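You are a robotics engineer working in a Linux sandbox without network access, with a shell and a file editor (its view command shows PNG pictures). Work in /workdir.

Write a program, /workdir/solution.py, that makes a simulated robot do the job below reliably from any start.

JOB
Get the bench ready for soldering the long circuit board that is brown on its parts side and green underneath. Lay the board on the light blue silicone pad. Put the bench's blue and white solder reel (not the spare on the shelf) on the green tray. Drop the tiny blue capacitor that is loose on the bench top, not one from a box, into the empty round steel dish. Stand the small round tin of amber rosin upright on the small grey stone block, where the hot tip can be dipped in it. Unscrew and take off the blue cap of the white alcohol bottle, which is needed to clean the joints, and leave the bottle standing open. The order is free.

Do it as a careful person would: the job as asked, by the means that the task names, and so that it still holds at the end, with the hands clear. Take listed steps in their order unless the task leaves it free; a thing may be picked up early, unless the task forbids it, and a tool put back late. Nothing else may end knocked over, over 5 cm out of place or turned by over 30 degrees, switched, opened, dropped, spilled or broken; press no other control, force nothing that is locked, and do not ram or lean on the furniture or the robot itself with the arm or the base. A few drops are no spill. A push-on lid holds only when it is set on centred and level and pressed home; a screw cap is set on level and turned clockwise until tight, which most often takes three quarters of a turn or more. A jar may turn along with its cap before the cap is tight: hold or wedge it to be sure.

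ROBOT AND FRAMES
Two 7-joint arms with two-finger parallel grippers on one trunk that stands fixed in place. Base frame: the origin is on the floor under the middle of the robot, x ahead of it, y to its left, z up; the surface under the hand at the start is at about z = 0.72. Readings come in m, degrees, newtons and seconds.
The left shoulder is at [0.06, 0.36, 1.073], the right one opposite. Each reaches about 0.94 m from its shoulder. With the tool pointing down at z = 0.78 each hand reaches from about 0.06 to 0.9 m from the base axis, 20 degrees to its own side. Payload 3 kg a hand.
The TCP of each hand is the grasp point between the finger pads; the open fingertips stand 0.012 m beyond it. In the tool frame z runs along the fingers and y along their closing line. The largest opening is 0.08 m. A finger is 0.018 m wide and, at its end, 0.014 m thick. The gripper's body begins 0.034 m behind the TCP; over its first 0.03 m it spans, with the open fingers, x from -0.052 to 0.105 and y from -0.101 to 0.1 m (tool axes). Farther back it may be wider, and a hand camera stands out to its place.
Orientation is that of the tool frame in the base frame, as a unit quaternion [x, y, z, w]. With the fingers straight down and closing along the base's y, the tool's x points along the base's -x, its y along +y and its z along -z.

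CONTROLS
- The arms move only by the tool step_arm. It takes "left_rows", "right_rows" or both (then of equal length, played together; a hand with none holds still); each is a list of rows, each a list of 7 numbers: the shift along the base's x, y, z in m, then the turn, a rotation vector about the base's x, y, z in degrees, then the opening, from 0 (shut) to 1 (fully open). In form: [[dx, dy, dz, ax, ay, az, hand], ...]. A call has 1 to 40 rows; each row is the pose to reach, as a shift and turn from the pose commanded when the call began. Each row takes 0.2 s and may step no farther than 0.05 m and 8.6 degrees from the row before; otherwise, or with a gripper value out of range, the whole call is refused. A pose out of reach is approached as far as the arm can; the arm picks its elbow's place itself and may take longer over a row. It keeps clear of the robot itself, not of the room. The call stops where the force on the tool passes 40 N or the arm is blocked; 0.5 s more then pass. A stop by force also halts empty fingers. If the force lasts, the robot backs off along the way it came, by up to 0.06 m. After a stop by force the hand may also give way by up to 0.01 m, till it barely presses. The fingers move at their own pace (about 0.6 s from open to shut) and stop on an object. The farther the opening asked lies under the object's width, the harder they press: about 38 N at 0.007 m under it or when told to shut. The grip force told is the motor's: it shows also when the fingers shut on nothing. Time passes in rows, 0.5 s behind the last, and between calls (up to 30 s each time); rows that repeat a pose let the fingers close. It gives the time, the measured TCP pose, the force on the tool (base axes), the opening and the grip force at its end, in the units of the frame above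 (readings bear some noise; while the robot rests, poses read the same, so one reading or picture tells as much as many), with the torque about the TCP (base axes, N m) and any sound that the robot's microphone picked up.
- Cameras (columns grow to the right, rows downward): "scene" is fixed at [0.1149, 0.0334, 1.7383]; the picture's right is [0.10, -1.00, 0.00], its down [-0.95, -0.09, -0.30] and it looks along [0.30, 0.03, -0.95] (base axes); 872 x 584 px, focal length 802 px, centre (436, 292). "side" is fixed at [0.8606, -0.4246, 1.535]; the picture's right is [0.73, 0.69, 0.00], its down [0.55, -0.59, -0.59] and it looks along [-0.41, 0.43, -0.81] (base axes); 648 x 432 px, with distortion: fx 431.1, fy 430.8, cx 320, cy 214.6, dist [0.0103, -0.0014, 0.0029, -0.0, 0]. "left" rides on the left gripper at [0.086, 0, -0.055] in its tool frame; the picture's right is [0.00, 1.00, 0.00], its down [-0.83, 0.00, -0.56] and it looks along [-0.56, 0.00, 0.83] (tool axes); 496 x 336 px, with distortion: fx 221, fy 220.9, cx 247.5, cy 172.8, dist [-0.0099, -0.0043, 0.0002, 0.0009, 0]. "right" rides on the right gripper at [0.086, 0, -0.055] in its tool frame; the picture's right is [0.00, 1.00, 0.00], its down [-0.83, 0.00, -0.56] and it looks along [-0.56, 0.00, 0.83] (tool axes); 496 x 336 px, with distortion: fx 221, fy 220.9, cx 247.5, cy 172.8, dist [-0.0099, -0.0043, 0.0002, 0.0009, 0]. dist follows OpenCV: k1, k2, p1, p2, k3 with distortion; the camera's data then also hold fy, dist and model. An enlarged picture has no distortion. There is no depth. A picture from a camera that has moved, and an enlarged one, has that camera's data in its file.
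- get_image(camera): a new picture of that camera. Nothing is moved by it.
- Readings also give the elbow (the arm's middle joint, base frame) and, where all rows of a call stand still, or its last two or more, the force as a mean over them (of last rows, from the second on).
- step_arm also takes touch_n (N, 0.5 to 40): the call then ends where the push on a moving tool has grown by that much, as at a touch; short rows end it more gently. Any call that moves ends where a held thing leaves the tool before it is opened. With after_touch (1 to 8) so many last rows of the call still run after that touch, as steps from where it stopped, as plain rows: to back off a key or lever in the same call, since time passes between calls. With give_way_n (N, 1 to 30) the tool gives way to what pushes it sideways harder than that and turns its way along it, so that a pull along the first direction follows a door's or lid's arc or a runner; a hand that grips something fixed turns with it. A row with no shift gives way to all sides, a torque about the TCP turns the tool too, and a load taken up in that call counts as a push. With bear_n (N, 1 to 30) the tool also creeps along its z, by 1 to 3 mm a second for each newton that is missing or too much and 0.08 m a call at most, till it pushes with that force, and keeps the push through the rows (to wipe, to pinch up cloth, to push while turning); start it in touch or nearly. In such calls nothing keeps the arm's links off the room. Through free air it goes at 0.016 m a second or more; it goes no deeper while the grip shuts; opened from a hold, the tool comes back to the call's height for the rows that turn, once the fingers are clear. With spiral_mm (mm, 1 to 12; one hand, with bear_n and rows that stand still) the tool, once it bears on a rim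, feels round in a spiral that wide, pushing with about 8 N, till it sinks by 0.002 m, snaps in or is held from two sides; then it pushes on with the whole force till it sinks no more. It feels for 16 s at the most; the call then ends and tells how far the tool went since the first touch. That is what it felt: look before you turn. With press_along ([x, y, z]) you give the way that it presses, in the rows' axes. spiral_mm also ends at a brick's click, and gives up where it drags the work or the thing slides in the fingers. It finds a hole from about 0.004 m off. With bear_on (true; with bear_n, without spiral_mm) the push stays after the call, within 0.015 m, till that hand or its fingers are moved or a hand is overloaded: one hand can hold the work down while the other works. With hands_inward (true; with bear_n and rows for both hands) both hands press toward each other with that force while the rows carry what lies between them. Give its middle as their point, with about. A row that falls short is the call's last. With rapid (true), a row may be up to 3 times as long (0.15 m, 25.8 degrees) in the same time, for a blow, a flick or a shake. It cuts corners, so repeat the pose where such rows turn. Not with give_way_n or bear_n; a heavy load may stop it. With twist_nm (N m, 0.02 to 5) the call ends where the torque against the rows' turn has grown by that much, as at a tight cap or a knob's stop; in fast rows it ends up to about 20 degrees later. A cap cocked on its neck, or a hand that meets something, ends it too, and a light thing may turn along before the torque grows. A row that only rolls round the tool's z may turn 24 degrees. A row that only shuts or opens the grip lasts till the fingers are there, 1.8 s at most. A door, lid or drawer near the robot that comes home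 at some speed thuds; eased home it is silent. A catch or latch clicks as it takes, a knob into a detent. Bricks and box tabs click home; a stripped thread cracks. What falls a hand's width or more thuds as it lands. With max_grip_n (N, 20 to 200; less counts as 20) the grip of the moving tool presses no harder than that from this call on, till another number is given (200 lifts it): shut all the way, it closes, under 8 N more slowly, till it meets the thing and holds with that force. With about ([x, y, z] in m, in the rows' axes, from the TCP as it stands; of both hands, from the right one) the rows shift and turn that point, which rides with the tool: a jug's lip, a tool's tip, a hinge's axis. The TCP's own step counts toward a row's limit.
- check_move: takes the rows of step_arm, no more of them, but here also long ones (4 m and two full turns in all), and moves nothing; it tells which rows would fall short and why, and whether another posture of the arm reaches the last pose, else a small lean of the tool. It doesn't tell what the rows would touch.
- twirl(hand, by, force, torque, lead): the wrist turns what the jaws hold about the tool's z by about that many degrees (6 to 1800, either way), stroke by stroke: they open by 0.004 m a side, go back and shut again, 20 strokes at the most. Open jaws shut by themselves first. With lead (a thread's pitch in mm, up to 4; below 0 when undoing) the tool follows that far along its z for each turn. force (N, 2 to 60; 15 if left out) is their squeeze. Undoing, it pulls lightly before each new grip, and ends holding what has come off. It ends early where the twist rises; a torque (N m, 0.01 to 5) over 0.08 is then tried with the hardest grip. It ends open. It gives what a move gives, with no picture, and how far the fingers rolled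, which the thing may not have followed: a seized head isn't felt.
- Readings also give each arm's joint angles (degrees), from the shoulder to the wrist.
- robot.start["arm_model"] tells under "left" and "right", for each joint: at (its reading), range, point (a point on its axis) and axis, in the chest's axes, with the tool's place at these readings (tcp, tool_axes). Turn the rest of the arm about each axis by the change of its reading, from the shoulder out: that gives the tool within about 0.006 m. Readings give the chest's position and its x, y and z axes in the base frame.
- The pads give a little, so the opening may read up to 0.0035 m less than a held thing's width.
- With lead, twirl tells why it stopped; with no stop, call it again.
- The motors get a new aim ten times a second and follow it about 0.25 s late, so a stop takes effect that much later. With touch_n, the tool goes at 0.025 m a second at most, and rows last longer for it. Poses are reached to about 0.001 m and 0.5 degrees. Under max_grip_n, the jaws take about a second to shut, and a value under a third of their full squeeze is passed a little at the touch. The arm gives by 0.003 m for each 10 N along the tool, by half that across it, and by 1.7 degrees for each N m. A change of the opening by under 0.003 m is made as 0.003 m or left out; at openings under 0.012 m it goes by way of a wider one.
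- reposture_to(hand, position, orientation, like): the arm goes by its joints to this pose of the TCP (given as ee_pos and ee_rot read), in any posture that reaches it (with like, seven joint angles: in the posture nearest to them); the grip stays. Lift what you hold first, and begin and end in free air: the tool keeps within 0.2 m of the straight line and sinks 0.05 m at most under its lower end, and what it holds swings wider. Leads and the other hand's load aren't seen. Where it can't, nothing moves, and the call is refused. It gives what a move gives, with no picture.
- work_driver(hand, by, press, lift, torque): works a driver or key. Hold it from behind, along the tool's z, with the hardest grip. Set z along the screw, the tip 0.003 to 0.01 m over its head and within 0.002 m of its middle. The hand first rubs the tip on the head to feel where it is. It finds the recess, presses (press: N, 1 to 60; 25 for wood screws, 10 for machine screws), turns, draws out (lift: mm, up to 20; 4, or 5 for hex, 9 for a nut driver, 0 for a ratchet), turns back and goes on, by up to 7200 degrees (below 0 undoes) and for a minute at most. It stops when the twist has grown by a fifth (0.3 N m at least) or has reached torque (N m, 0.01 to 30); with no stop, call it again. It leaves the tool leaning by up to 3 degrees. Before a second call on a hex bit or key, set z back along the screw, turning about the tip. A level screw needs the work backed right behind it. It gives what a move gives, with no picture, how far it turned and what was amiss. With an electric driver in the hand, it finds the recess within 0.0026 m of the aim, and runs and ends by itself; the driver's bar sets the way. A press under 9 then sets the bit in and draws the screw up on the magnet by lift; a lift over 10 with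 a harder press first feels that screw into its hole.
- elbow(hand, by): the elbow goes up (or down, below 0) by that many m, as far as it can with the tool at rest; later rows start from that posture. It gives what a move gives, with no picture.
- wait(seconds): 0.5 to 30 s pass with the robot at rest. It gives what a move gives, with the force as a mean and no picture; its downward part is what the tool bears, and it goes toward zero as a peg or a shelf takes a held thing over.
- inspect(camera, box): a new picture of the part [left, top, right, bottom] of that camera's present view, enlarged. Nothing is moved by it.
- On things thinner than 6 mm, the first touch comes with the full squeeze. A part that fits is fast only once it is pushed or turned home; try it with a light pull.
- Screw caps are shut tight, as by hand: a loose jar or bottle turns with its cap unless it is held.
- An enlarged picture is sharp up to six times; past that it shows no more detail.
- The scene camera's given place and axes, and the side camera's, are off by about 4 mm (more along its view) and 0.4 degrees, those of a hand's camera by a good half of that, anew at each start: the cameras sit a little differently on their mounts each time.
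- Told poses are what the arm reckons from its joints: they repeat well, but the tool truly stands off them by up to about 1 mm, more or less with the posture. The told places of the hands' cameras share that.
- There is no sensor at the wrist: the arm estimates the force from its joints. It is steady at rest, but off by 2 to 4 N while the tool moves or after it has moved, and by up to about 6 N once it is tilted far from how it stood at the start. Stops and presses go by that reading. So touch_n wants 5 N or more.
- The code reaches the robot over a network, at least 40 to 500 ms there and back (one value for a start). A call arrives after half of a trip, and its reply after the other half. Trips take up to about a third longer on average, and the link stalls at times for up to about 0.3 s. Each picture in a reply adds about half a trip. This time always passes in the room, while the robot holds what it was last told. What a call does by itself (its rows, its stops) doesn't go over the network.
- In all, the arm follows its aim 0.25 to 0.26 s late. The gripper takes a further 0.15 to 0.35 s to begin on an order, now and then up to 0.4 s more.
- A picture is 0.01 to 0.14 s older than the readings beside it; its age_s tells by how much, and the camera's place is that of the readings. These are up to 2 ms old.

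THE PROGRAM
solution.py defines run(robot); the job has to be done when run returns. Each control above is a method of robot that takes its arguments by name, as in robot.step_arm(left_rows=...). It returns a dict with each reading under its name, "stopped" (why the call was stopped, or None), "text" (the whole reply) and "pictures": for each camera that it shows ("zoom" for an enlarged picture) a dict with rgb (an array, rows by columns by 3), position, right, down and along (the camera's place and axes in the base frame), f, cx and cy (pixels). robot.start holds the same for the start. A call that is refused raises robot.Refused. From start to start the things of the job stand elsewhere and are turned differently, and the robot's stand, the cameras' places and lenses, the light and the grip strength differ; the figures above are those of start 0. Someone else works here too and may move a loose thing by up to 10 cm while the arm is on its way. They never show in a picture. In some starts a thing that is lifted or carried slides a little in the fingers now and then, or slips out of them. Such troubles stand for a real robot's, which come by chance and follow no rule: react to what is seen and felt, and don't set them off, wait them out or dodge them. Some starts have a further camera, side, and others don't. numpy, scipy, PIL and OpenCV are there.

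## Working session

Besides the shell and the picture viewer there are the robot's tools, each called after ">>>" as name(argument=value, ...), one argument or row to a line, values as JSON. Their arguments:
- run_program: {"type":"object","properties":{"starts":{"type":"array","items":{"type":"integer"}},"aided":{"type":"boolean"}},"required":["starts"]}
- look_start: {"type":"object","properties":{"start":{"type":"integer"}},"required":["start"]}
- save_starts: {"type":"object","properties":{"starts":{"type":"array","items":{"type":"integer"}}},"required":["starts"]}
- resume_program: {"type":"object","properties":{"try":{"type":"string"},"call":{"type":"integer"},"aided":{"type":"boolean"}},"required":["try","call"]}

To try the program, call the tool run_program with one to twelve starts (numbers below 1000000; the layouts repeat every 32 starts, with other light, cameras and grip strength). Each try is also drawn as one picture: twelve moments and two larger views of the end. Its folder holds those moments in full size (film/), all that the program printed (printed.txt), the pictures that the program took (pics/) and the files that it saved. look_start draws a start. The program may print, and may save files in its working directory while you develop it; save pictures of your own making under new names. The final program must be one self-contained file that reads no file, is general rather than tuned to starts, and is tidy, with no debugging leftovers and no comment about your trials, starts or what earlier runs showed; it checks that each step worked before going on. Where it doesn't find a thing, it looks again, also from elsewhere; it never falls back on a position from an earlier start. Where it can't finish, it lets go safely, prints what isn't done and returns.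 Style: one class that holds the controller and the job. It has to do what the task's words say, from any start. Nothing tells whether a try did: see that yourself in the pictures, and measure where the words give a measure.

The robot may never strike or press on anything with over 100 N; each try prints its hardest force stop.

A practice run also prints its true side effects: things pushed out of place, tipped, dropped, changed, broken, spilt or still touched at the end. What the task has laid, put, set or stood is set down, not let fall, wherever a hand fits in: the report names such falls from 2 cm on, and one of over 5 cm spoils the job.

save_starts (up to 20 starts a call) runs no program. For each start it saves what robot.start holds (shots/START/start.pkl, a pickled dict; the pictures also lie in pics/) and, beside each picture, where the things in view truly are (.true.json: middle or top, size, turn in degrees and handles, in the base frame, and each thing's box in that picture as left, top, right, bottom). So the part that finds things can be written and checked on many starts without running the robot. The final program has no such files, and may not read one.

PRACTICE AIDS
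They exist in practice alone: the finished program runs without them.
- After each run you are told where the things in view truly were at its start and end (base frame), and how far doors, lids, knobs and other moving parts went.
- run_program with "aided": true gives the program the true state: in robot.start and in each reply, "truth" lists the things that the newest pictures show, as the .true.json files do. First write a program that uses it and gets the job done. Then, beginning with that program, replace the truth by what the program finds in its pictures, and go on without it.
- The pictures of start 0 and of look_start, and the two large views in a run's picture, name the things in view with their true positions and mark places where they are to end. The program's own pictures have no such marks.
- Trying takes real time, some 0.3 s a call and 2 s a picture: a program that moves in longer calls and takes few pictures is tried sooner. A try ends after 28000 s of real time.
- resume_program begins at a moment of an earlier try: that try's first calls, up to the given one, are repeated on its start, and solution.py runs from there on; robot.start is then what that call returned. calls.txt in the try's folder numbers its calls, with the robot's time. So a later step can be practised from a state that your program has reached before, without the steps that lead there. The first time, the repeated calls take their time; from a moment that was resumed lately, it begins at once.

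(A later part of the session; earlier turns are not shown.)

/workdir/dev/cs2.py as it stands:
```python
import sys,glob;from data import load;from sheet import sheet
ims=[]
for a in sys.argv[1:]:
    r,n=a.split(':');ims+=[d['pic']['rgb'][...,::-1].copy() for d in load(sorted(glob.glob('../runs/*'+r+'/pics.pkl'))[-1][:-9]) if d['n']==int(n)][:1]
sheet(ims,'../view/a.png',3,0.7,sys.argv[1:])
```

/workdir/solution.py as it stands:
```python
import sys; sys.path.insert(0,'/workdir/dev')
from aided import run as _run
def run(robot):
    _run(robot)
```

>>> run_program(
  starts=[165,166,170,172,174,176,177,178,179,180,183,184],
  aided=true,
)

```text
start 165: the program ran to its end; ended at 364 s after 206 calls; force stops 0; side effects: none; picture: runs/021_start165/film.png
truly, at the start (base frame, m): green control board middle [0.468, 0.202, 0.728], turned -85.0 degrees; blue silicone heat pad middle [0.396, -0.018, 0.724], turned -171.0 degrees; solder reel middle [0.505, 0.05, 0.73], turned -72.0 degrees; green tray top [0.483, -0.219, 0.722], turned 5.0 degrees; new blue capacitor middle [0.41, 0.331, 0.726], turned 160.0 degrees; steel dish middle [0.49, 0.358, 0.736], turned 113.0 degrees; rosin tin middle [0.77, 0.089, 0.732], turned -124.0 degrees; grey abrasive block middle [0.687, -0.148, 0.727], turned -126.0 degrees; alcohol bottle middle [0.37, 0.161, 0.781], turned -100.0 degrees; alcohol bottle cap middle [0.37, 0.161, 0.838], turned -100.0 degrees; bulged capacitor middle [0.465, 0.165, 0.728], turned -85.0 degrees; black test probe middle [0.64, 0.392, 0.725], turned -101.0 degrees; red test probe middle [0.66, 0.373, 0.725], turned -94.0 degrees; gun trigger middle [0.713, 0.278, 0.746], slid to -0.0 (shut 0.0, open 0.005); green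 tray middle [0.483, -0.219, 0.727], turned 5.0 degrees; soldering gun middle [0.724, 0.268, 0.746], turned 83.0 degrees
truly, at the end (base frame, m): green control board middle [0.396, -0.018, 0.736], turned -81.0 degrees; blue silicone heat pad middle [0.396, -0.018, 0.724], turned -171.0 degrees; solder reel middle [0.485, -0.227, 0.732], turned -86.0 degrees; green tray top [0.483, -0.219, 0.722], turned 5.0 degrees; new blue capacitor middle [0.492, 0.357, 0.73], turned 160.0 degrees; steel dish middle [0.49, 0.358, 0.736], turned 113.0 degrees; rosin tin middle [0.685, -0.147, 0.746], turned -169.0 degrees; grey abrasive block middle [0.687, -0.149, 0.727], turned -126.0 degrees; alcohol bottle middle [0.369, 0.161, 0.781], turned -99.0 degrees
truly, parts that move: gun trigger slides from 0 (shut) to 5 (open) mm: -0 at the start, -0 to -0 on the way, -0 at the end; tweezers leg turns from 0 (shut) to 3 (open) degrees: -0 at the start, -0 to -0 on the way, -0 at the end
26 survey
205 survey pad 0.35
The bench is ready.
cap ([0.553, 0.17, 0.727], 0) real 559

start 166: the program ran to its end; ended at 325 s after 190 calls; force stops 0; side effects: none; picture: runs/021_start166/film.png
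truly, at the start (base frame, m): green control board middle [0.441, 0.184, 0.728], turned -146.0 degrees; blue silicone heat pad middle [0.353, 0.046, 0.724], turned 113.0 degrees; solder reel middle [0.374, -0.103, 0.73], turned -149.0 degrees; green tray top [0.447, -0.279, 0.722], turned 3.0 degrees; new blue capacitor middle [0.54, 0.444, 0.726], turned -82.0 degrees; steel dish middle [0.367, 0.388, 0.736], turned -95.0 degrees; rosin tin middle [0.481, -0.149, 0.732], turned -65.0 degrees; grey abrasive block middle [0.685, -0.292, 0.727], turned -77.0 degrees; alcohol bottle middle [0.497, 0.007, 0.781], turned -174.0 degrees; gun trigger middle [0.691, 0.211, 0.746], slid to -0.0 (shut 0.0, open 0.005); red test probe middle [0.641, 0.307, 0.725], turned -96.0 degrees; alcohol bottle cap middle [0.497, 0.007, 0.838], turned -174.0 degrees; soldering gun middle [0.702, 0.2, 0.746], turned 82.0 degrees; black test probe middle [0.622, 0.327, 0.725], turned -103.0 degrees; bulged capacitor middle [0.408, 0.169, 0.728], turned -146.0 degrees; green tray middle [0.447, -0.279, 0.727], turned 3.0 degrees
truly, at the end (base frame, m): green control board middle [0.353, 0.046, 0.736], turned -157.0 degrees; blue silicone heat pad middle [0.353, 0.047, 0.724], turned 113.0 degrees; solder reel middle [0.438, -0.275, 0.732], turned 155.0 degrees; green tray top [0.447, -0.279, 0.722], turned 3.0 degrees; new blue capacitor middle [0.366, 0.384, 0.73], turned -121.0 degrees; steel dish middle [0.367, 0.387, 0.736], turned -96.0 degrees; rosin tin middle [0.685, -0.291, 0.746], turned -80.0 degrees; grey abrasive block middle [0.685, -0.292, 0.727], turned -77.0 degrees; alcohol bottle middle [0.499, 0.007, 0.781], turned -176.0 degrees
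truly, parts that move: gun trigger slides from 0 (shut) to 5 (open) mm: -0 at the start, -0 to -0 on the way, -0 at the end; right crocodile clip turns from 0 (shut) to 24 (open) degrees: -0 at the start, -0 to -0 on the way, -0 at the end; right clip arm turns from 0 (shut) to 60 (open) degrees: -0 at the start, -0 to -0 on the way, -0 at the end; long-nose pliers handle turns from 0 (shut) to 38 (open) degrees: -0 at the start, -0 to -0 on the way, -0 at the end; small pliers handle turns from 0 (shut) to 38 (open) degrees: -0 at the start, -0 to -0 on the way, -0 at the end; red socket switch turns from -12 (shut) to 12 (open) degrees: 12 at the start, 12 to 12 on the way, 12 at the end
26 survey
189 survey
The bench is ready.
cap ([0.521, 0.083, 0.727], 0) real 484

start 170: the program ran to its end; ended at 575 s after 340 calls; force stops 1, the hardest at 40 N; side effects: none; picture: runs/021_start170/film.png
truly, at the start (base frame, m): green control board middle [0.4, 0.294, 0.728], turned 103.0 degrees; blue silicone heat pad middle [0.433, -0.16, 0.724], turned 117.0 degrees; solder reel middle [0.54, -0.124, 0.73], turned -59.0 degrees; green tray top [0.461, -0.31, 0.722], turned 5.0 degrees; steel dish middle [0.486, 0.105, 0.736], turned -172.0 degrees; rosin tin middle [0.822, -0.247, 0.732], turned 154.0 degrees; grey abrasive block middle [0.75, -0.018, 0.727], turned -164.0 degrees; alcohol bottle middle [0.444, -0.001, 0.781], turned -168.0 degrees; black test probe middle [0.618, 0.3, 0.725], turned -101.0 degrees; red test probe middle [0.637, 0.282, 0.725], turned -94.0 degrees; gun trigger middle [0.69, 0.187, 0.746], slid to -0.0 (shut 0.0, open 0.005); alcohol bottle cap middle [0.444, -0.001, 0.838], turned -168.0 degrees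; soldering gun middle [0.702, 0.176, 0.746], turned 83.0 degrees; green tray middle [0.461, -0.31, 0.727], turned 5.0 degrees; soldering gun cord middle [0.692, -0.329, 0.725]; blue screwdriver middle [0.857, 0.21, 0.726], turned -1.0 degrees
truly, at the end (base frame, m): green control board middle [0.433, -0.159, 0.736], turned -137.0 degrees; blue silicone heat pad middle [0.433, -0.16, 0.724], turned 117.0 degrees; solder reel middle [0.465, -0.319, 0.732], turned -75.0 degrees; green tray top [0.461, -0.31, 0.722], turned 5.0 degrees; steel dish middle [0.483, 0.107, 0.736], turned -171.0 degrees; rosin tin middle [0.751, -0.02, 0.746], turned -177.0 degrees; grey abrasive block middle [0.75, -0.018, 0.727], turned -165.0 degrees; alcohol bottle middle [0.444, -0.002, 0.781], turned -167.0 degrees
truly, parts that move: gun trigger slides from 0 (shut) to 5 (open) mm: -0 at the start, -0 to -0 on the way, -0 at the end; long-nose pliers handle turns from 0 (shut) to 38 (open) degrees: -0 at the start, -0 to -0 on the way, -0 at the end; right crocodile clip turns from 0 (shut) to 24 (open) degrees: -0 at the start, -0 to -0 on the way, -0 at the end; right clip arm turns from 0 (shut) to 60 (open) degrees: -0 at the start, -0 to -0 on the way, -0 at the end; stand lens turns from 0 (shut) to 70 (open) degrees: 0 at the start, 0 to 0 on the way, 0 at the end; tweezers leg turns from 0 (shut) to 3 (open) degrees: -0 at the start, -0 to -0 on the way, -0 at the end; left crocodile clip turns from 0 (shut) to 24 (open) degrees: -0 at the start, -0 to -0 on the way, -0 at the end
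26 survey
69 FAILED boar r t0 a0.00 102>26 m-1.1
95 survey
155 FAILED boar l t0 a-0.06 248>191 m-5.6
181 survey
203 FAILED boar l t0 a0.06 68>11 m-6.1
235 survey
339 survey capacitor 0.35
The bench is ready.
cap ([0.483, 0.217, 0.727], 0) real 746

start 172: the program ran to its end; ended at 351 s after 211 calls; force stops 0; side effects: none; picture: runs/021_start172/film.png
truly, at the start (base frame, m): green control board middle [0.42, 0.075, 0.728], turned -95.0 degrees; blue silicone heat pad middle [0.471, -0.189, 0.724], turned 14.0 degrees; solder reel middle [0.503, 0.005, 0.73], turned 103.0 degrees; green tray top [0.362, -0.341, 0.722], turned -5.0 degrees; new blue capacitor middle [0.354, 0.154, 0.726], turned 31.0 degrees; steel dish middle [0.413, 0.28, 0.736], turned -177.0 degrees; rosin tin middle [0.609, -0.185, 0.732], turned -9.0 degrees; grey abrasive block middle [0.687, -0.252, 0.727], turned -141.0 degrees; alcohol bottle middle [0.315, 0.096, 0.781], turned 129.0 degrees; soldering gun cord middle [0.587, -0.4, 0.725]; black test probe middle [0.623, 0.233, 0.725], turned -111.0 degrees; red test probe middle [0.639, 0.211, 0.725], turned -104.0 degrees; gun trigger middle [0.675, 0.108, 0.746], slid to -0.0 (shut 0.0, open 0.005); soldering gun plug middle [0.818, -0.413, 0.757], turned -95.0 degrees; alcohol bottle cap middle [0.315, 0.096, 0.838], turned 129.0 degrees; soldering gun middle [0.684, 0.096, 0.746], turned 73.0 degrees
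truly, at the end (base frame, m): green control board middle [0.471, -0.189, 0.736], turned -92.0 degrees; blue silicone heat pad middle [0.471, -0.189, 0.724], turned 14.0 degrees; solder reel middle [0.368, -0.335, 0.732], turned 49.0 degrees; green tray top [0.362, -0.341, 0.722], turned -5.0 degrees; new blue capacitor middle [0.411, 0.279, 0.73], turned 63.0 degrees; steel dish middle [0.413, 0.28, 0.736], turned -177.0 degrees; rosin tin middle [0.687, -0.254, 0.746], turned -25.0 degrees; grey abrasive block middle [0.687, -0.252, 0.727], turned -141.0 degrees; alcohol bottle middle [0.315, 0.096, 0.781], turned 127.0 degrees
truly, parts that move: gun trigger slides from 0 (shut) to 5 (open) mm: -0 at the start, -0 to -0 on the way, -0 at the end; right crocodile clip turns from 0 (shut) to 24 (open) degrees: -0 at the start, -0 to -0 on the way, -0 at the end; left crocodile clip turns from 0 (shut) to 24 (open) degrees: -0 at the start, -0 to -0 on the way, -0 at the end; right clip arm turns from 0 (shut) to 60 (open) degrees: -0 at the start, -0 to -0 on the way, -0 at the end; left clip arm turns from 0 (shut) to 60 (open) degrees: -0 at the start, -0 to -0 on the way, -0 at the end; tweezers leg turns from 0 (shut) to 3 (open) degrees: -0 at the start, -0 to -0 on the way, -0 at the end
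26 survey
210 survey pad 0.35
The bench is ready.
cap ([0.386, -0.088, 0.727], 0) real 562

start 174: the program ran to its end; ended at 342 s after 195 calls; force stops 0; side effects: none; picture: runs/021_start174/film.png
truly, at the start (base frame, m): green control board middle [0.355, 0.331, 0.728], turned 96.0 degrees; blue silicone heat pad middle [0.459, -0.055, 0.724], turned -72.0 degrees; solder reel middle [0.479, 0.054, 0.73], turned 66.0 degrees; green tray top [0.467, -0.299, 0.722], turned 4.0 degrees; new blue capacitor middle [0.452, 0.362, 0.726], turned -58.0 degrees; steel dish middle [0.508, 0.2, 0.736], turned -178.0 degrees; rosin tin middle [0.66, -0.161, 0.732], turned 7.0 degrees; grey abrasive block middle [0.757, -0.231, 0.727], turned -74.0 degrees; alcohol bottle middle [0.375, 0.025, 0.781], turned -169.0 degrees; green tray middle [0.467, -0.299, 0.727], turned 4.0 degrees; soldering gun cord middle [0.698, -0.321, 0.725]; alcohol bottle cap middle [0.375, 0.025, 0.838], turned -169.0 degrees; gun trigger middle [0.703, 0.195, 0.746], slid to -0.0 (shut 0.0, open 0.005); red test probe middle [0.652, 0.29, 0.725], turned -95.0 degrees; black test probe middle [0.632, 0.309, 0.725], turned -102.0 degrees; soldering gun middle [0.715, 0.184, 0.746], turned 83.0 degrees
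truly, at the end (base frame, m): green control board middle [0.459, -0.054, 0.736], turned 3.0 degrees; blue silicone heat pad middle [0.459, -0.055, 0.724], turned -72.0 degrees; solder reel middle [0.47, -0.289, 0.732], turned 73.0 degrees; green tray top [0.467, -0.299, 0.722], turned 4.0 degrees; new blue capacitor middle [0.507, 0.2, 0.73], turned -73.0 degrees; steel dish middle [0.508, 0.2, 0.736], turned -178.0 degrees; rosin tin middle [0.757, -0.232, 0.746], turned -7.0 degrees; grey abrasive block middle [0.757, -0.231, 0.727], turned -74.0 degrees; alcohol bottle middle [0.373, 0.025, 0.781], turned -169.0 degrees
truly, parts that move: gun trigger slides from 0 (shut) to 5 (open) mm: -0 at the start, -0 to -0 on the way, -0 at the end; right crocodile clip turns from 0 (shut) to 24 (open) degrees: -0 at the start, -0 to -0 on the way, -0 at the end; right clip arm turns from 0 (shut) to 60 (open) degrees: -0 at the start, -0 to -0 on the way, -0 at the end; long-nose pliers handle turns from 0 (shut) to 38 (open) degrees: -0 at the start, -0 to -0 on the way, -0 at the end; red socket switch turns from -12 (shut) to 12 (open) degrees: 12 at the start, 12 to 12 on the way, 12 at the end
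26 survey
194 survey
The bench is ready.
cap ([0.518, -0.13, 0.727], 0) real 506

start 176: the program ran to its end; ended at 483 s after 279 calls; force stops 0; side effects: none; picture: runs/021_start176/film.png
truly, at the start (base frame, m): green control board middle [0.489, 0.052, 0.728], turned 58.0 degrees; blue silicone heat pad middle [0.337, 0.077, 0.724], turned -96.0 degrees; solder reel middle [0.491, -0.115, 0.73], turned 149.0 degrees; green tray top [0.412, -0.313, 0.722], turned -1.0 degrees; new blue capacitor middle [0.539, 0.198, 0.726], turned -103.0 degrees; steel dish middle [0.39, 0.278, 0.736], turned -58.0 degrees; rosin tin middle [0.641, -0.135, 0.732], turned -99.0 degrees; grey abrasive block middle [0.523, -0.425, 0.727], turned -168.0 degrees; alcohol bottle middle [0.35, -0.043, 0.781], turned -74.0 degrees; alcohol bottle cap middle [0.35, -0.043, 0.838], turned -74.0 degrees; green tray middle [0.412, -0.313, 0.727], turned -1.0 degrees; soldering gun cord middle [0.64, -0.355, 0.725]; gun trigger middle [0.689, 0.159, 0.746], slid to -0.0 (shut 0.0, open 0.005); bulged capacitor middle [0.514, 0.079, 0.728], turned 58.0 degrees; soldering gun middle [0.7, 0.147, 0.746], turned 78.0 degrees; red test probe middle [0.646, 0.258, 0.725], turned -100.0 degrees
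truly, at the end (base frame, m): green control board middle [0.337, 0.076, 0.736], turned 174.0 degrees; blue silicone heat pad middle [0.337, 0.077, 0.724], turned -96.0 degrees; solder reel middle [0.405, -0.306, 0.732], turned 134.0 degrees; green tray top [0.412, -0.313, 0.722], turned -1.0 degrees; new blue capacitor middle [0.389, 0.276, 0.73], turned -88.0 degrees; steel dish middle [0.39, 0.279, 0.736], turned -58.0 degrees; rosin tin middle [0.523, -0.426, 0.746], turned -120.0 degrees; grey abrasive block middle [0.523, -0.425, 0.727], turned -168.0 degrees; alcohol bottle middle [0.35, -0.043, 0.781], turned -66.0 degrees
truly, parts that move: gun trigger slides from 0 (shut) to 5 (open) mm: -0 at the start, -0 to -0 on the way, -0 at the end; right crocodile clip turns from 0 (shut) to 24 (open) degrees: -0 at the start, -0 to -0 on the way, -0 at the end; right clip arm turns from 0 (shut) to 60 (open) degrees: -0 at the start, -0 to -0 on the way, -0 at the end; left crocodile clip turns from 0 (shut) to 24 (open) degrees: -0 at the start, -0 to -0 on the way, -0 at the end; tweezers leg turns from 0 (shut) to 3 (open) degrees: -0 at the start, -0 to -0 on the way, -0 at the end; red socket switch turns from -12 (shut) to 12 (open) degrees: 12 at the start, 12 to 12 on the way, 12 at the end; long-nose pliers handle turns from 0 (shut) to 38 (open) degrees: -0 at the start, -0 to -0 on the way, -0 at the end
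26 survey
62 FAILED tin r t0 a0.00 30>0 m-0.4
89 survey
125 FAILED boar r t0 a0.00 57>129 m-1.8
151 survey
278 survey
The bench is ready.
cap ([0.442, -0.111, 0.727], 0) real 648

start 177: the program ran to its end; ended at 421 s after 238 calls; force stops 1, the hardest at 40 N; side effects: none; picture: runs/021_start177/film.png
truly, at the start (base frame, m): green control board middle [0.336, 0.195, 0.728], turned 88.0 degrees; blue silicone heat pad middle [0.395, -0.047, 0.724], turned -96.0 degrees; solder reel middle [0.425, -0.15, 0.73], turned 62.0 degrees; green tray top [0.48, -0.284, 0.722], turned 6.0 degrees; new blue capacitor middle [0.401, 0.321, 0.726], turned 35.0 degrees; steel dish middle [0.529, 0.181, 0.736], turned -173.0 degrees; rosin tin middle [0.83, -0.084, 0.732], turned 7.0 degrees; grey abrasive block middle [0.921, -0.191, 0.727], turned 52.0 degrees; alcohol bottle middle [0.555, -0.033, 0.781], turned 167.0 degrees; alcohol bottle cap middle [0.555, -0.033, 0.838], turned 167.0 degrees; green tray middle [0.48, -0.284, 0.727], turned 6.0 degrees; bulged capacitor middle [0.343, 0.231, 0.728], turned 88.0 degrees; black test probe middle [0.623, 0.33, 0.725], turned -100.0 degrees; red test probe middle [0.643, 0.312, 0.725], turned -93.0 degrees; gun trigger middle [0.698, 0.218, 0.746], slid to -0.0 (shut 0.0, open 0.005); soldering gun middle [0.71, 0.208, 0.746], turned 85.0 degrees
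truly, at the end (base frame, m): green control board middle [0.394, -0.046, 0.736], turned -5.0 degrees; blue silicone heat pad middle [0.395, -0.046, 0.724], turned -96.0 degrees; solder reel middle [0.486, -0.275, 0.732], turned 56.0 degrees; green tray top [0.48, -0.284, 0.722], turned 6.0 degrees; new blue capacitor middle [0.53, 0.18, 0.73], turned 17.0 degrees; steel dish middle [0.53, 0.181, 0.736], turned -173.0 degrees; rosin tin middle [0.919, -0.192, 0.746], turned -7.0 degrees; grey abrasive block middle [0.921, -0.191, 0.727], turned 52.0 degrees; alcohol bottle middle [0.556, -0.033, 0.781], turned 167.0 degrees
truly, parts that move: gun trigger slides from 0 (shut) to 5 (open) mm: -0 at the start, -0 to -0 on the way, -0 at the end; right crocodile clip turns from 0 (shut) to 24 (open) degrees: -0 at the start, -0 to -0 on the way, -0 at the end; right clip arm turns from 0 (shut) to 60 (open) degrees: -0 at the start, -0 to -0 on the way, -0 at the end; long-nose pliers handle turns from 0 (shut) to 38 (open) degrees: -0 at the start, -0 to -0 on the way, -0 at the end; tweezers leg turns from 0 (shut) to 3 (open) degrees: -0 at the start, -0 to -0 on the way, -0 at the end; red socket switch turns from -12 (shut) to 12 (open) degrees: 12 at the start, 12 to 12 on the way, 12 at the end
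26 survey
107 FAILED tin r t35 a0.00 -165>-179 m-9.3
138 survey
237 survey
The bench is ready.
cap ([0.504, 0.041, 0.727], 0) real 577

start 178: the program ran to its end; ended at 342 s after 196 calls; force stops 0; side effects: none; picture: runs/021_start178/film.png
truly, at the start (base frame, m): green control board middle [0.376, 0.091, 0.728], turned -87.0 degrees; blue silicone heat pad middle [0.423, -0.138, 0.724], turned 23.0 degrees; solder reel middle [0.54, -0.107, 0.73], turned -64.0 degrees; green tray top [0.466, -0.271, 0.722], turned 2.0 degrees; new blue capacitor middle [0.521, 0.164, 0.726], turned -108.0 degrees; steel dish middle [0.365, 0.258, 0.736], turned 17.0 degrees; rosin tin middle [0.738, -0.247, 0.732], turned -133.0 degrees; grey abrasive block middle [0.766, -0.169, 0.727], turned 162.0 degrees; alcohol bottle middle [0.539, -0.011, 0.781], turned 135.0 degrees; alcohol bottle cap middle [0.539, -0.011, 0.838], turned 135.0 degrees; bulged capacitor middle [0.371, 0.055, 0.728], turned -87.0 degrees; green tray middle [0.466, -0.271, 0.727], turned 2.0 degrees; gun trigger middle [0.719, 0.215, 0.746], slid to -0.0 (shut 0.0, open 0.005); soldering gun cord middle [0.696, -0.301, 0.725]; red test probe middle [0.67, 0.312, 0.725], turned -97.0 degrees; black test probe middle [0.651, 0.331, 0.725], turned -104.0 degrees
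truly, at the end (base frame, m): green control board middle [0.423, -0.137, 0.736], turned -21.0 degrees; blue silicone heat pad middle [0.423, -0.138, 0.724], turned 23.0 degrees; solder reel middle [0.47, -0.284, 0.732], turned -87.0 degrees; green tray top [0.466, -0.271, 0.722], turned 2.0 degrees; new blue capacitor middle [0.367, 0.259, 0.73], turned -89.0 degrees; steel dish middle [0.365, 0.258, 0.736], turned 17.0 degrees; rosin tin middle [0.76, -0.168, 0.746], turned -133.0 degrees; grey abrasive block middle [0.767, -0.168, 0.727], turned 162.0 degrees; alcohol bottle middle [0.54, -0.011, 0.781], turned 137.0 degrees
truly, parts that move: gun trigger slides from 0 (shut) to 5 (open) mm: -0 at the start, -0 to -0 on the way, -0 at the end; right crocodile clip turns from 0 (shut) to 24 (open) degrees: -0 at the start, -0 to -0 on the way, -0 at the end; right clip arm turns from 0 (shut) to 60 (open) degrees: -0 at the start, -0 to -0 on the way, -0 at the end; red socket switch turns from -12 (shut) to 12 (open) degrees: 12 at the start, 12 to 12 on the way, 12 at the end; tweezers leg turns from 0 (shut) to 3 (open) degrees: -0 at the start, -0 to -0 on the way, -0 at the end
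26 survey
195 survey
The bench is ready.
cap ([0.587, -0.138, 0.727], 0) real 513

start 179: the program ran to its end; ended at 350 s after 196 calls; force stops 0; side effects: none; picture: runs/021_start179/film.png
truly, at the start (base frame, m): green control board middle [0.502, 0.237, 0.728], turned -180.0 degrees; blue silicone heat pad middle [0.444, -0.014, 0.724], turned -64.0 degrees; solder reel middle [0.468, -0.139, 0.73], turned 145.0 degrees; green tray top [0.507, -0.256, 0.722], turned 6.0 degrees; new blue capacitor middle [0.36, 0.224, 0.726], turned -137.0 degrees; steel dish middle [0.511, 0.367, 0.736], turned 147.0 degrees; rosin tin middle [0.573, -0.104, 0.732], turned -161.0 degrees; grey abrasive block middle [0.714, -0.282, 0.727], turned 97.0 degrees; alcohol bottle middle [0.396, 0.095, 0.781], turned -25.0 degrees; soldering gun cord middle [0.739, -0.27, 0.725]; black test probe middle [0.652, 0.358, 0.725], turned -100.0 degrees; red test probe middle [0.672, 0.34, 0.725], turned -93.0 degrees; bulged capacitor middle [0.466, 0.243, 0.728], turned -180.0 degrees; green tray middle [0.507, -0.256, 0.727], turned 6.0 degrees; gun trigger middle [0.727, 0.246, 0.746], slid to -0.0 (shut 0.0, open 0.005); alcohol bottle cap middle [0.396, 0.095, 0.838], turned -25.0 degrees
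truly, at the end (base frame, m): green control board middle [0.442, -0.012, 0.736], turned 161.0 degrees; blue silicone heat pad middle [0.444, -0.014, 0.724], turned -64.0 degrees; solder reel middle [0.499, -0.251, 0.732], turned 139.0 degrees; green tray top [0.507, -0.256, 0.722], turned 6.0 degrees; new blue capacitor middle [0.512, 0.366, 0.73], turned -107.0 degrees; steel dish middle [0.511, 0.367, 0.736], turned 147.0 degrees; rosin tin middle [0.714, -0.284, 0.746], turned -174.0 degrees; grey abrasive block middle [0.714, -0.282, 0.727], turned 97.0 degrees; alcohol bottle middle [0.396, 0.096, 0.781], turned -27.0 degrees
truly, parts that move: gun trigger slides from 0 (shut) to 5 (open) mm: -0 at the start, -0 to -0 on the way, -0 at the end; tweezers leg turns from 0 (shut) to 3 (open) degrees: -0 at the start, -0 to -0 on the way, -0 at the end; right crocodile clip turns from 0 (shut) to 24 (open) degrees: -0 at the start, -0 to -0 on the way, -0 at the end; red socket switch turns from -12 (shut) to 12 (open) degrees: 12 at the start, 12 to 12 on the way, 12 at the end
26 survey
195 survey
The bench is ready.
cap ([0.567, 0.113, 0.727], 0) real 540

start 180: the program ran to its end; ended at 351 s after 195 calls; force stops 0; side effects: none; picture: runs/021_start180/film.png
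truly, at the start (base frame, m): green control board middle [0.536, 0.135, 0.728], turned 24.0 degrees; blue silicone heat pad middle [0.563, -0.121, 0.724], turned -125.0 degrees; solder reel middle [0.681, -0.132, 0.73], turned -90.0 degrees; green tray top [0.643, -0.285, 0.722], turned 7.0 degrees; new blue capacitor middle [0.612, 0.242, 0.726], turned -11.0 degrees; steel dish middle [0.688, 0.282, 0.736], turned 106.0 degrees; rosin tin middle [0.833, 0.029, 0.732], turned -45.0 degrees; grey abrasive block middle [0.77, -0.343, 0.727], turned -3.0 degrees; alcohol bottle middle [0.571, 0.028, 0.781], turned -14.0 degrees; alcohol bottle cap middle [0.571, 0.028, 0.838], turned -14.0 degrees; green tray middle [0.643, -0.285, 0.727], turned 7.0 degrees; bulged capacitor middle [0.571, 0.144, 0.728], turned 24.0 degrees; black test probe middle [0.778, 0.33, 0.725], turned -99.0 degrees; gun trigger middle [0.855, 0.219, 0.746], slid to -0.0 (shut 0.0, open 0.005); red test probe middle [0.799, 0.312, 0.725], turned -92.0 degrees; soldering gun middle [0.867, 0.209, 0.746], turned 85.0 degrees
truly, at the end (base frame, m): green control board middle [0.561, -0.12, 0.736], turned -35.0 degrees; blue silicone heat pad middle [0.563, -0.121, 0.724], turned -125.0 degrees; solder reel middle [0.638, -0.296, 0.732], turned -109.0 degrees; green tray top [0.643, -0.285, 0.722], turned 7.0 degrees; new blue capacitor middle [0.69, 0.28, 0.73], turned -12.0 degrees; steel dish middle [0.688, 0.282, 0.736], turned 106.0 degrees; rosin tin middle [0.771, -0.342, 0.746], turned -75.0 degrees; grey abrasive block middle [0.771, -0.343, 0.727], turned -3.0 degrees; alcohol bottle middle [0.57, 0.028, 0.781], turned -12.0 degrees
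truly, parts that move: gun trigger slides from 0 (shut) to 5 (open) mm: -0 at the start, -0 to -0 on the way, -0 at the end; red socket switch turns from -12 (shut) to 12 (open) degrees: 12 at the start, 12 to 12 on the way, 12 at the end
26 survey
194 survey pad 0.32
The bench is ready.
cap ([0.665, 0.001, 0.727], 0) real 492

start 183: the program ran to its end; ended at 330 s after 197 calls; force stops 0; side effects: none; picture: runs/021_start183/film.png
truly, at the start (base frame, m): green control board middle [0.43, 0.114, 0.728], turned 14.0 degrees; blue silicone heat pad middle [0.401, -0.069, 0.724], turned 23.0 degrees; solder reel middle [0.559, -0.209, 0.73], turned -90.0 degrees; green tray top [0.478, -0.337, 0.722], turned 0.0 degrees; new blue capacitor middle [0.577, 0.204, 0.726], turned 11.0 degrees; steel dish middle [0.492, 0.317, 0.736], turned -154.0 degrees; rosin tin middle [0.686, -0.202, 0.732], turned -38.0 degrees; grey abrasive block middle [0.535, -0.128, 0.727], turned -129.0 degrees; alcohol bottle middle [0.512, 0.005, 0.781], turned -66.0 degrees; green tray middle [0.478, -0.337, 0.727], turned 0.0 degrees; alcohol bottle cap middle [0.512, 0.005, 0.838], turned -66.0 degrees; soldering gun cord middle [0.706, -0.377, 0.725]; black test probe middle [0.69, 0.257, 0.725], turned -106.0 degrees; red test probe middle [0.708, 0.237, 0.725], turned -99.0 degrees; gun trigger middle [0.752, 0.137, 0.746], slid to -0.0 (shut 0.0, open 0.005); bulged capacitor middle [0.467, 0.117, 0.728], turned 14.0 degrees
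truly, at the end (base frame, m): green control board middle [0.402, -0.069, 0.736], turned -81.0 degrees; blue silicone heat pad middle [0.401, -0.069, 0.724], turned 23.0 degrees; solder reel middle [0.476, -0.346, 0.732], turned -107.0 degrees; green tray top [0.478, -0.337, 0.722], turned 0.0 degrees; new blue capacitor middle [0.492, 0.317, 0.73], turned 28.0 degrees; steel dish middle [0.492, 0.317, 0.736], turned -154.0 degrees; rosin tin middle [0.533, -0.127, 0.746], turned -68.0 degrees; grey abrasive block middle [0.535, -0.128, 0.727], turned -129.0 degrees; alcohol bottle middle [0.512, 0.006, 0.781], turned -66.0 degrees
truly, parts that move: gun trigger slides from 0 (shut) to 5 (open) mm: -0 at the start, -0 to -0 on the way, -0 at the end; right crocodile clip turns from 0 (shut) to 24 (open) degrees: -0 at the start, -0 to -0 on the way, -0 at the end; long-nose pliers handle turns from 0 (shut) to 38 (open) degrees: -0 at the start, -0 to -0 on the way, -0 at the end
26 survey
81 WAY len 0.20 of 0.18, high 0.092, 21 rows, 0.4s
101 ## CONFIRM capacitor True 0.19/2.5 moved 0.7
196 survey
The bench is ready.
cap ([0.582, -0.025, 0.727], 0) real 489

start 184: the program ran to its end; ended at 407 s after 235 calls; force stops 0; side effects: none; picture: runs/021_start184/film.png
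truly, at the start (base frame, m): green control board middle [0.458, 0.317, 0.728], turned 168.0 degrees; blue silicone heat pad middle [0.482, -0.056, 0.724], turned 154.0 degrees; solder reel middle [0.451, -0.161, 0.73], turned 19.0 degrees; green tray top [0.467, -0.287, 0.722], turned -2.0 degrees; new blue capacitor middle [0.573, 0.434, 0.726], turned -66.0 degrees; steel dish middle [0.413, 0.199, 0.736], turned -36.0 degrees; rosin tin middle [0.582, 0.113, 0.732], turned 143.0 degrees; grey abrasive block middle [0.902, -0.186, 0.727], turned 75.0 degrees; alcohol bottle middle [0.576, -0.034, 0.781], turned -157.0 degrees; black test probe middle [0.699, 0.299, 0.725], turned -108.0 degrees; red test probe middle [0.716, 0.278, 0.725], turned -101.0 degrees; alcohol bottle cap middle [0.576, -0.034, 0.838], turned -157.0 degrees; gun trigger middle [0.757, 0.177, 0.746], slid to -0.0 (shut 0.0, open 0.005); bulged capacitor middle [0.424, 0.33, 0.728], turned 168.0 degrees; soldering gun middle [0.767, 0.165, 0.746], turned 76.0 degrees; soldering gun cord middle [0.694, -0.335, 0.725]
truly, at the end (base frame, m): green control board middle [0.482, -0.056, 0.736], turned 64.0 degrees; blue silicone heat pad middle [0.483, -0.056, 0.724], turned 154.0 degrees; solder reel middle [0.478, -0.282, 0.732], turned 24.0 degrees; green tray top [0.467, -0.287, 0.722], turned -2.0 degrees; new blue capacitor middle [0.413, 0.199, 0.73], turned -128.0 degrees; steel dish middle [0.413, 0.198, 0.736], turned -36.0 degrees; rosin tin middle [0.903, -0.187, 0.746], turned 152.0 degrees; grey abrasive block middle [0.903, -0.186, 0.727], turned 75.0 degrees; alcohol bottle middle [0.577, -0.034, 0.781], turned -157.0 degrees
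truly, parts that move: gun trigger slides from 0 (shut) to 5 (open) mm: -0 at the start, -0 to -0 on the way, -0 at the end; right crocodile clip turns from 0 (shut) to 24 (open) degrees: -0 at the start, -0 to -0 on the way, -0 at the end; tweezers leg turns from 0 (shut) to 3 (open) degrees: -0 at the start, -0 to -0 on the way, -0 at the end
26 survey
110 WAY len 0.41 of 0.41, high 0.161, 2 rows, 1.2s
112 FAILED tin r t42 a0.00 150>-119 m-6.2
138 survey
234 survey
The bench is ready.
cap ([0.548, 0.065, 0.727], 0) real 580
```

```bash
cd /workdir; cp dev/v2/job.py solution.py; for s in 170 176 177 184; do echo "== $s"; dev/fl runs/021_start$s 7 0 | sed 's/ (left hand)//; s/ (right hand)//; s/the force on the tool//' | cut -c1-150; done; grep -h "passed its limit" runs/021*/log.txt | cut -c1-110
```

```text
== 170
      * board [0.398,0.293,0.728] 103.0 0
67 120 r 5 [0.397,0.2946,0.7586] F [-0.4,0.7,-1.3] w 0.0487 33 
      * board [0.398,0.293,0.754] 103.0 0
WAY len 0.70 of 0.54,high 0.046,39 rows,0.4s
68 124 r 21 [0.5562,0.0596,0.7777] F [0.3,1.0,-0.8] w 0.0398 0 stopped in row 16: the held thing left the tool
      * board [0.54,0.076,0.733] 69.0 3
69 126 wait r 0 [0.5562,0.0596,0.7777] F [0.4,0.5,-0.8] w 0.0398 0 
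## FAILED boar r t0 a0.00 102>26 m-1.1
--
## CONFIRM board True 0.37/1.1 moved 1.0
147 259 l 18 [0.5614,0.1318,0.7324] F [0.6,1.3,1.2] w 0.0617 0 TOUCH row 18
WATCH True cap:scene:0.70/4.8
152 261 l 2 [0.5619,0.1316,0.7323] F [-1.6,2.5,7.8] w 0.0617 1 
153 262 l 3 [0.5618,0.1315,0.7329] F [0.3,0.9,1.3] w 0.053 0 
154 264 l 5 [0.5618,0.1316,0.7583] F [0.4,1.2,-0.4] w 0.0401 0 
155 265 wait r 0 [0.3301,-0.6,1.0999] F [0.4,-0.9,-0.2] w 0.0187 0 
## FAILED boar l t0 a-0.06 248>191 m-5.6
--
200 335 l 7 [0.4914,-0.1464,0.7529] F [-0.6,1.8,1.8] w 0.0487 32 
      * board [0.426,-0.159,0.754] 11.0 3
201 336 l 2 [0.4913,-0.1465,0.7529] F [-0.5,1.7,1.8] w 0.0487 33 
202 339 l 11 [0.4914,-0.1466,0.7352] F [-0.5,3.8,4.6] w 0.0487 33 
      * board [0.426,-0.159,0.737] 11.0 2
203 340 l 4 [0.4912,-0.1467,0.78] F [-1.4,1.5,-0.6] w 0.0487 32 
      * board [0.426,-0.159,0.781] 11.0 3
## FAILED boar l t0 a0.06 68>11 m-6.1
== 176
57 108 r 7 [0.6423,-0.1348,0.7669] F [-0.4,0.0,2.1] w 0.0552 0 
## CONFIRM tin True 0.80/1.1 moved 0.0
59 113 r 17 [0.6419,-0.1348,0.7367] F [-0.4,0.3,1.3] w 0.0552 0 
WATCH True cap:scene:0.93/8.3 dish:scene:0.81/9.5
61 115 r 3 [0.642,-0.1348,0.7369] F [-0.2,0.1,1.5] w 0.04 38 
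62 116 r 5 [0.6426,-0.1345,0.7643] F [-0.4,0.1,-0.5] w 0.03 0 stopped in row 5: the held thing left the tool
      * rosin tin [0.647,-0.142,0.732] -105.0 0
## FAILED tin r t0 a0.00 30>0 m-0.4
--
122 219 r 3 [0.4906,0.0529,0.7325] F [-0.5,-1.0,6.9] w 0.0488 35 
123 221 r 5 [0.4901,0.0524,0.759] F [0.0,-0.8,0.0] w 0.0488 35 
      * board [0.489,0.051,0.754] 58.0 0
WAY len 0.12 of 0.12,high 0.038,12 rows,0.4s
124 224 r 14 [0.4104,0.1374,0.7703] F [0.0,0.3,0.4] w 0.0396 0 stopped in row 14: the held thing left the tool
      * board [0.412,0.134,0.728] 128.0 0
125 226 wait r 0 [0.4105,0.1373,0.7702] F [-0.3,0.4,0.4] w 0.0396 0 
## FAILED boar r t0 a0.00 57>129 m-1.8
== 177
WAY len 0.08 of 0.08,high 0.028,6 rows,2.0s
105 199 r 8 [0.8847,-0.1389,0.7674] F [1.5,0.5,0.7] w 0.0387 31 
      * rosin tin [0.892,-0.14,0.76] -8.0 0
## CONFIRM block True 0.60/1.8 moved 2.7
WAY len 0.06 of 0.06,high 0.064,4 rows,1.0s
107 202 r 7 [0.9127,-0.1911,0.7695] F [-1.2,1.5,0.6] w 0.0387 31 
      * rosin tin [0.92,-0.192,0.762] -9.0 0
## FAILED tin r t35 a0.00 -165>-179 m-9.3
== 184
109 197 r 3 [0.5754,0.1166,0.7385] F [3.3,2.1,1.0] w 0.0389 33 
110 198 r 5 [0.5756,0.1161,0.7654] F [1.1,3.9,0.2] w 0.0389 34 
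      * rosin tin [0.582,0.112,0.759] 143.0 0
## WAY len 0.41 of 0.41,high 0.161,2 rows,1.2s
111 201 r 21 [0.5753,0.1172,0.8762] F [3.8,2.2,0.7] w 0.0299 0 stopped in row 5: the held thing left the tool
      * rosin tin [0.588,0.132,0.732] 167.0 0
112 202 wait r 0 [0.5753,0.1171,0.8759] F [3.0,2.0,0.3] w 0.0299 0 
## FAILED tin r t42 a0.00 150>-119 m-6.2
153 262 step l 3 [0.5618, 0.1315, 0.7329] F [0.3, 0.9, 1.3] w 0.053 0 q 24 37 0 123 -0 20 -87 stops so far: 1,
107 202 step r 7 [0.9127, -0.1911, 0.7695] F [-1.2, 1.5, 0.6] w 0.0387 31 q 15 78 -8 50 -6 18 -159 stops so fa
```

```bash
cd /workdir; sed -n '/^107 /,/^114 /p' runs/021_start177/log.txt | sed 's/stops so far: 1, the hardest at 40 N//' | cut -c1-250; grep "PLAN tin\|WAY" runs/021_start184/log.txt | tail -6; grep "PLAN boar" runs/021_start170/log.txt; sed -n '/PLAN tin/,/PLAN [^t]/p' runs/021_start178/log.txt | grep "CONFIRM\|\*"; grep -h WATCH runs/021*/log.txt | awk '{n++; if ($0~/cap:/) c++; if ($0~/dish:/) d++} END {print n,c,d}'; cd dev; python cs2.py 177:106 177:$(grep -m1 -A30 "FAILED" ../runs/021_start177/log.txt | grep inspect | sed -n 3p | cut -d' ' -f1) 178:$(grep "sight block" ../runs/021_start178/log.txt | cut -d' ' -f1)
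```

```text
107 202 step r 7 [0.9127, -0.1911, 0.7695] F [-1.2, 1.5, 0.6] w 0.0387 31 q 15 78 -8 50 -6 18 -159  stopped in row 7 (right hand): the force on the tool passed its limit at 40 N (the readings are from after the stop); the commanded pose is now the me
      * rosin tin [0.92, -0.192, 0.762] -9.0 0
## FAILED tin r t35 a0.00 -165>-179 m-9.3
WAY len 0.08 of 0.08, high 0.064, 5 rows, 0.5s
108 206 step r 8 [0.8316, -0.1659, 0.7662] F [1.3, -0.4, -1.2] w 0.0387 31 q 24 62 -13 83 -8 3 -150 
      * rosin tin [0.839, -0.167, 0.759] -9.0 0
109 208 step r 3 [0.8323, -0.1655, 0.7515] F [1.1, -0.4, -0.4] w 0.0387 31 q 24 64 -13 81 -9 2 -149 
      * rosin tin [0.839, -0.167, 0.744] -9.0 0
110 210 step r 11 [0.8327, -0.1657, 0.7394] F [0.7, 0.0, -0.5] w 0.0387 31 q 24 66 -13 80 -9 2 -149  TOUCH row 10
      * rosin tin [0.84, -0.167, 0.732] -9.0 0
111 212 step r 3 [0.8327, -0.1657, 0.7394] F [0.5, 0.0, -0.8] w 0.0519 0 q 24 66 -13 80 -9 2 -149 
112 213 step r 4 [0.8315, -0.1659, 0.779] F [-0.2, 1.5, -1.2] w 0.0519 0 q 24 60 -14 84 -10 3 -149 
113 215 step r 7 [0.8306, -0.1658, 0.9997] F [0.0, 0.6, -2.1] w 0.0519 0 q 23 35 -10 91 -11 20 -154 
114 218 repo r 0 [0.5775, -0.2701, 1.1399] F [0.1, -1.5, 1.5] w 0.0519 0 q 14 -6 -4 116 -0 70 -80 
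## PLAN tin r t42 a0.00 150>-119 m-6.2
## WAY len 0.41 of 0.41, high 0.161, 2 rows, 1.2s
## PLAN tin r t25 a0.00 -165>-179 m-6.7
WAY len 0.42 of 0.41, high 0.040, 18 rows, 0.6s
WAY len 0.05 of 0.05, high 0.029, 3 rows, 0.6s
WAY len 0.06 of 0.06, high 0.145, 5 rows, 0.4s
## PLAN boar r t0 a0.00 102>26 m-1.1
## PLAN boar l t0 a-0.06 248>191 m-5.6
## PLAN boar l t0 a0.06 68>11 m-6.1
## PLAN boar l t0 a0.00 280>223 m-2.5
## CONFIRM tin True 0.84/1.4 moved 1.9
## CONFIRM tin True 0.79/1.4 moved 0.8
      * rosin tin [0.737, -0.246, 0.758] -133.0 0
      * rosin tin [0.752, -0.111, 0.759] -133.0 0
      * small capacitor [0.848, 0.05, 0.728] -88.0 0
      * small capacitor [0.838, 0.048, 0.728] 99.0 0
      * small capacitor [0.848, 0.05, 0.728] -88.0 0
## CONFIRM block True 0.60/5.8 moved 5.2
      * rosin tin [0.76, -0.168, 0.759] -133.0 0
      * small capacitor [0.838, 0.048, 0.728] 99.0 0
      * small capacitor [0.848, 0.05, 0.728] -88.0 0
      * small capacitor [0.838, 0.048, 0.728] 99.0 0
      * small capacitor [0.848, 0.05, 0.728] -88.0 0
      * rosin tin [0.761, -0.168, 0.746] -133.0 0
      * small capacitor [0.838, 0.048, 0.728] 99.0 0
      * small capacitor [0.848, 0.05, 0.728] -88.0 0
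      * small capacitor [0.838, 0.048, 0.728] 99.0 0
      * small capacitor [0.848, 0.05, 0.728] -88.0 0
      * small capacitor [0.838, 0.048, 0.728] 99.0 0
      * small capacitor [0.848, 0.05, 0.728] -88.0 0
      * small capacitor [0.838, 0.048, 0.728] 99.0 0
      * small capacitor [0.848, 0.05, 0.728] -88.0 0
      * small capacitor [0.838, 0.048, 0.728] 99.0 0
      * small capacitor [0.848, 0.05, 0.728] -88.0 0
## CONFIRM tin True 0.83/0.2 moved 0.0
134 120 124
```

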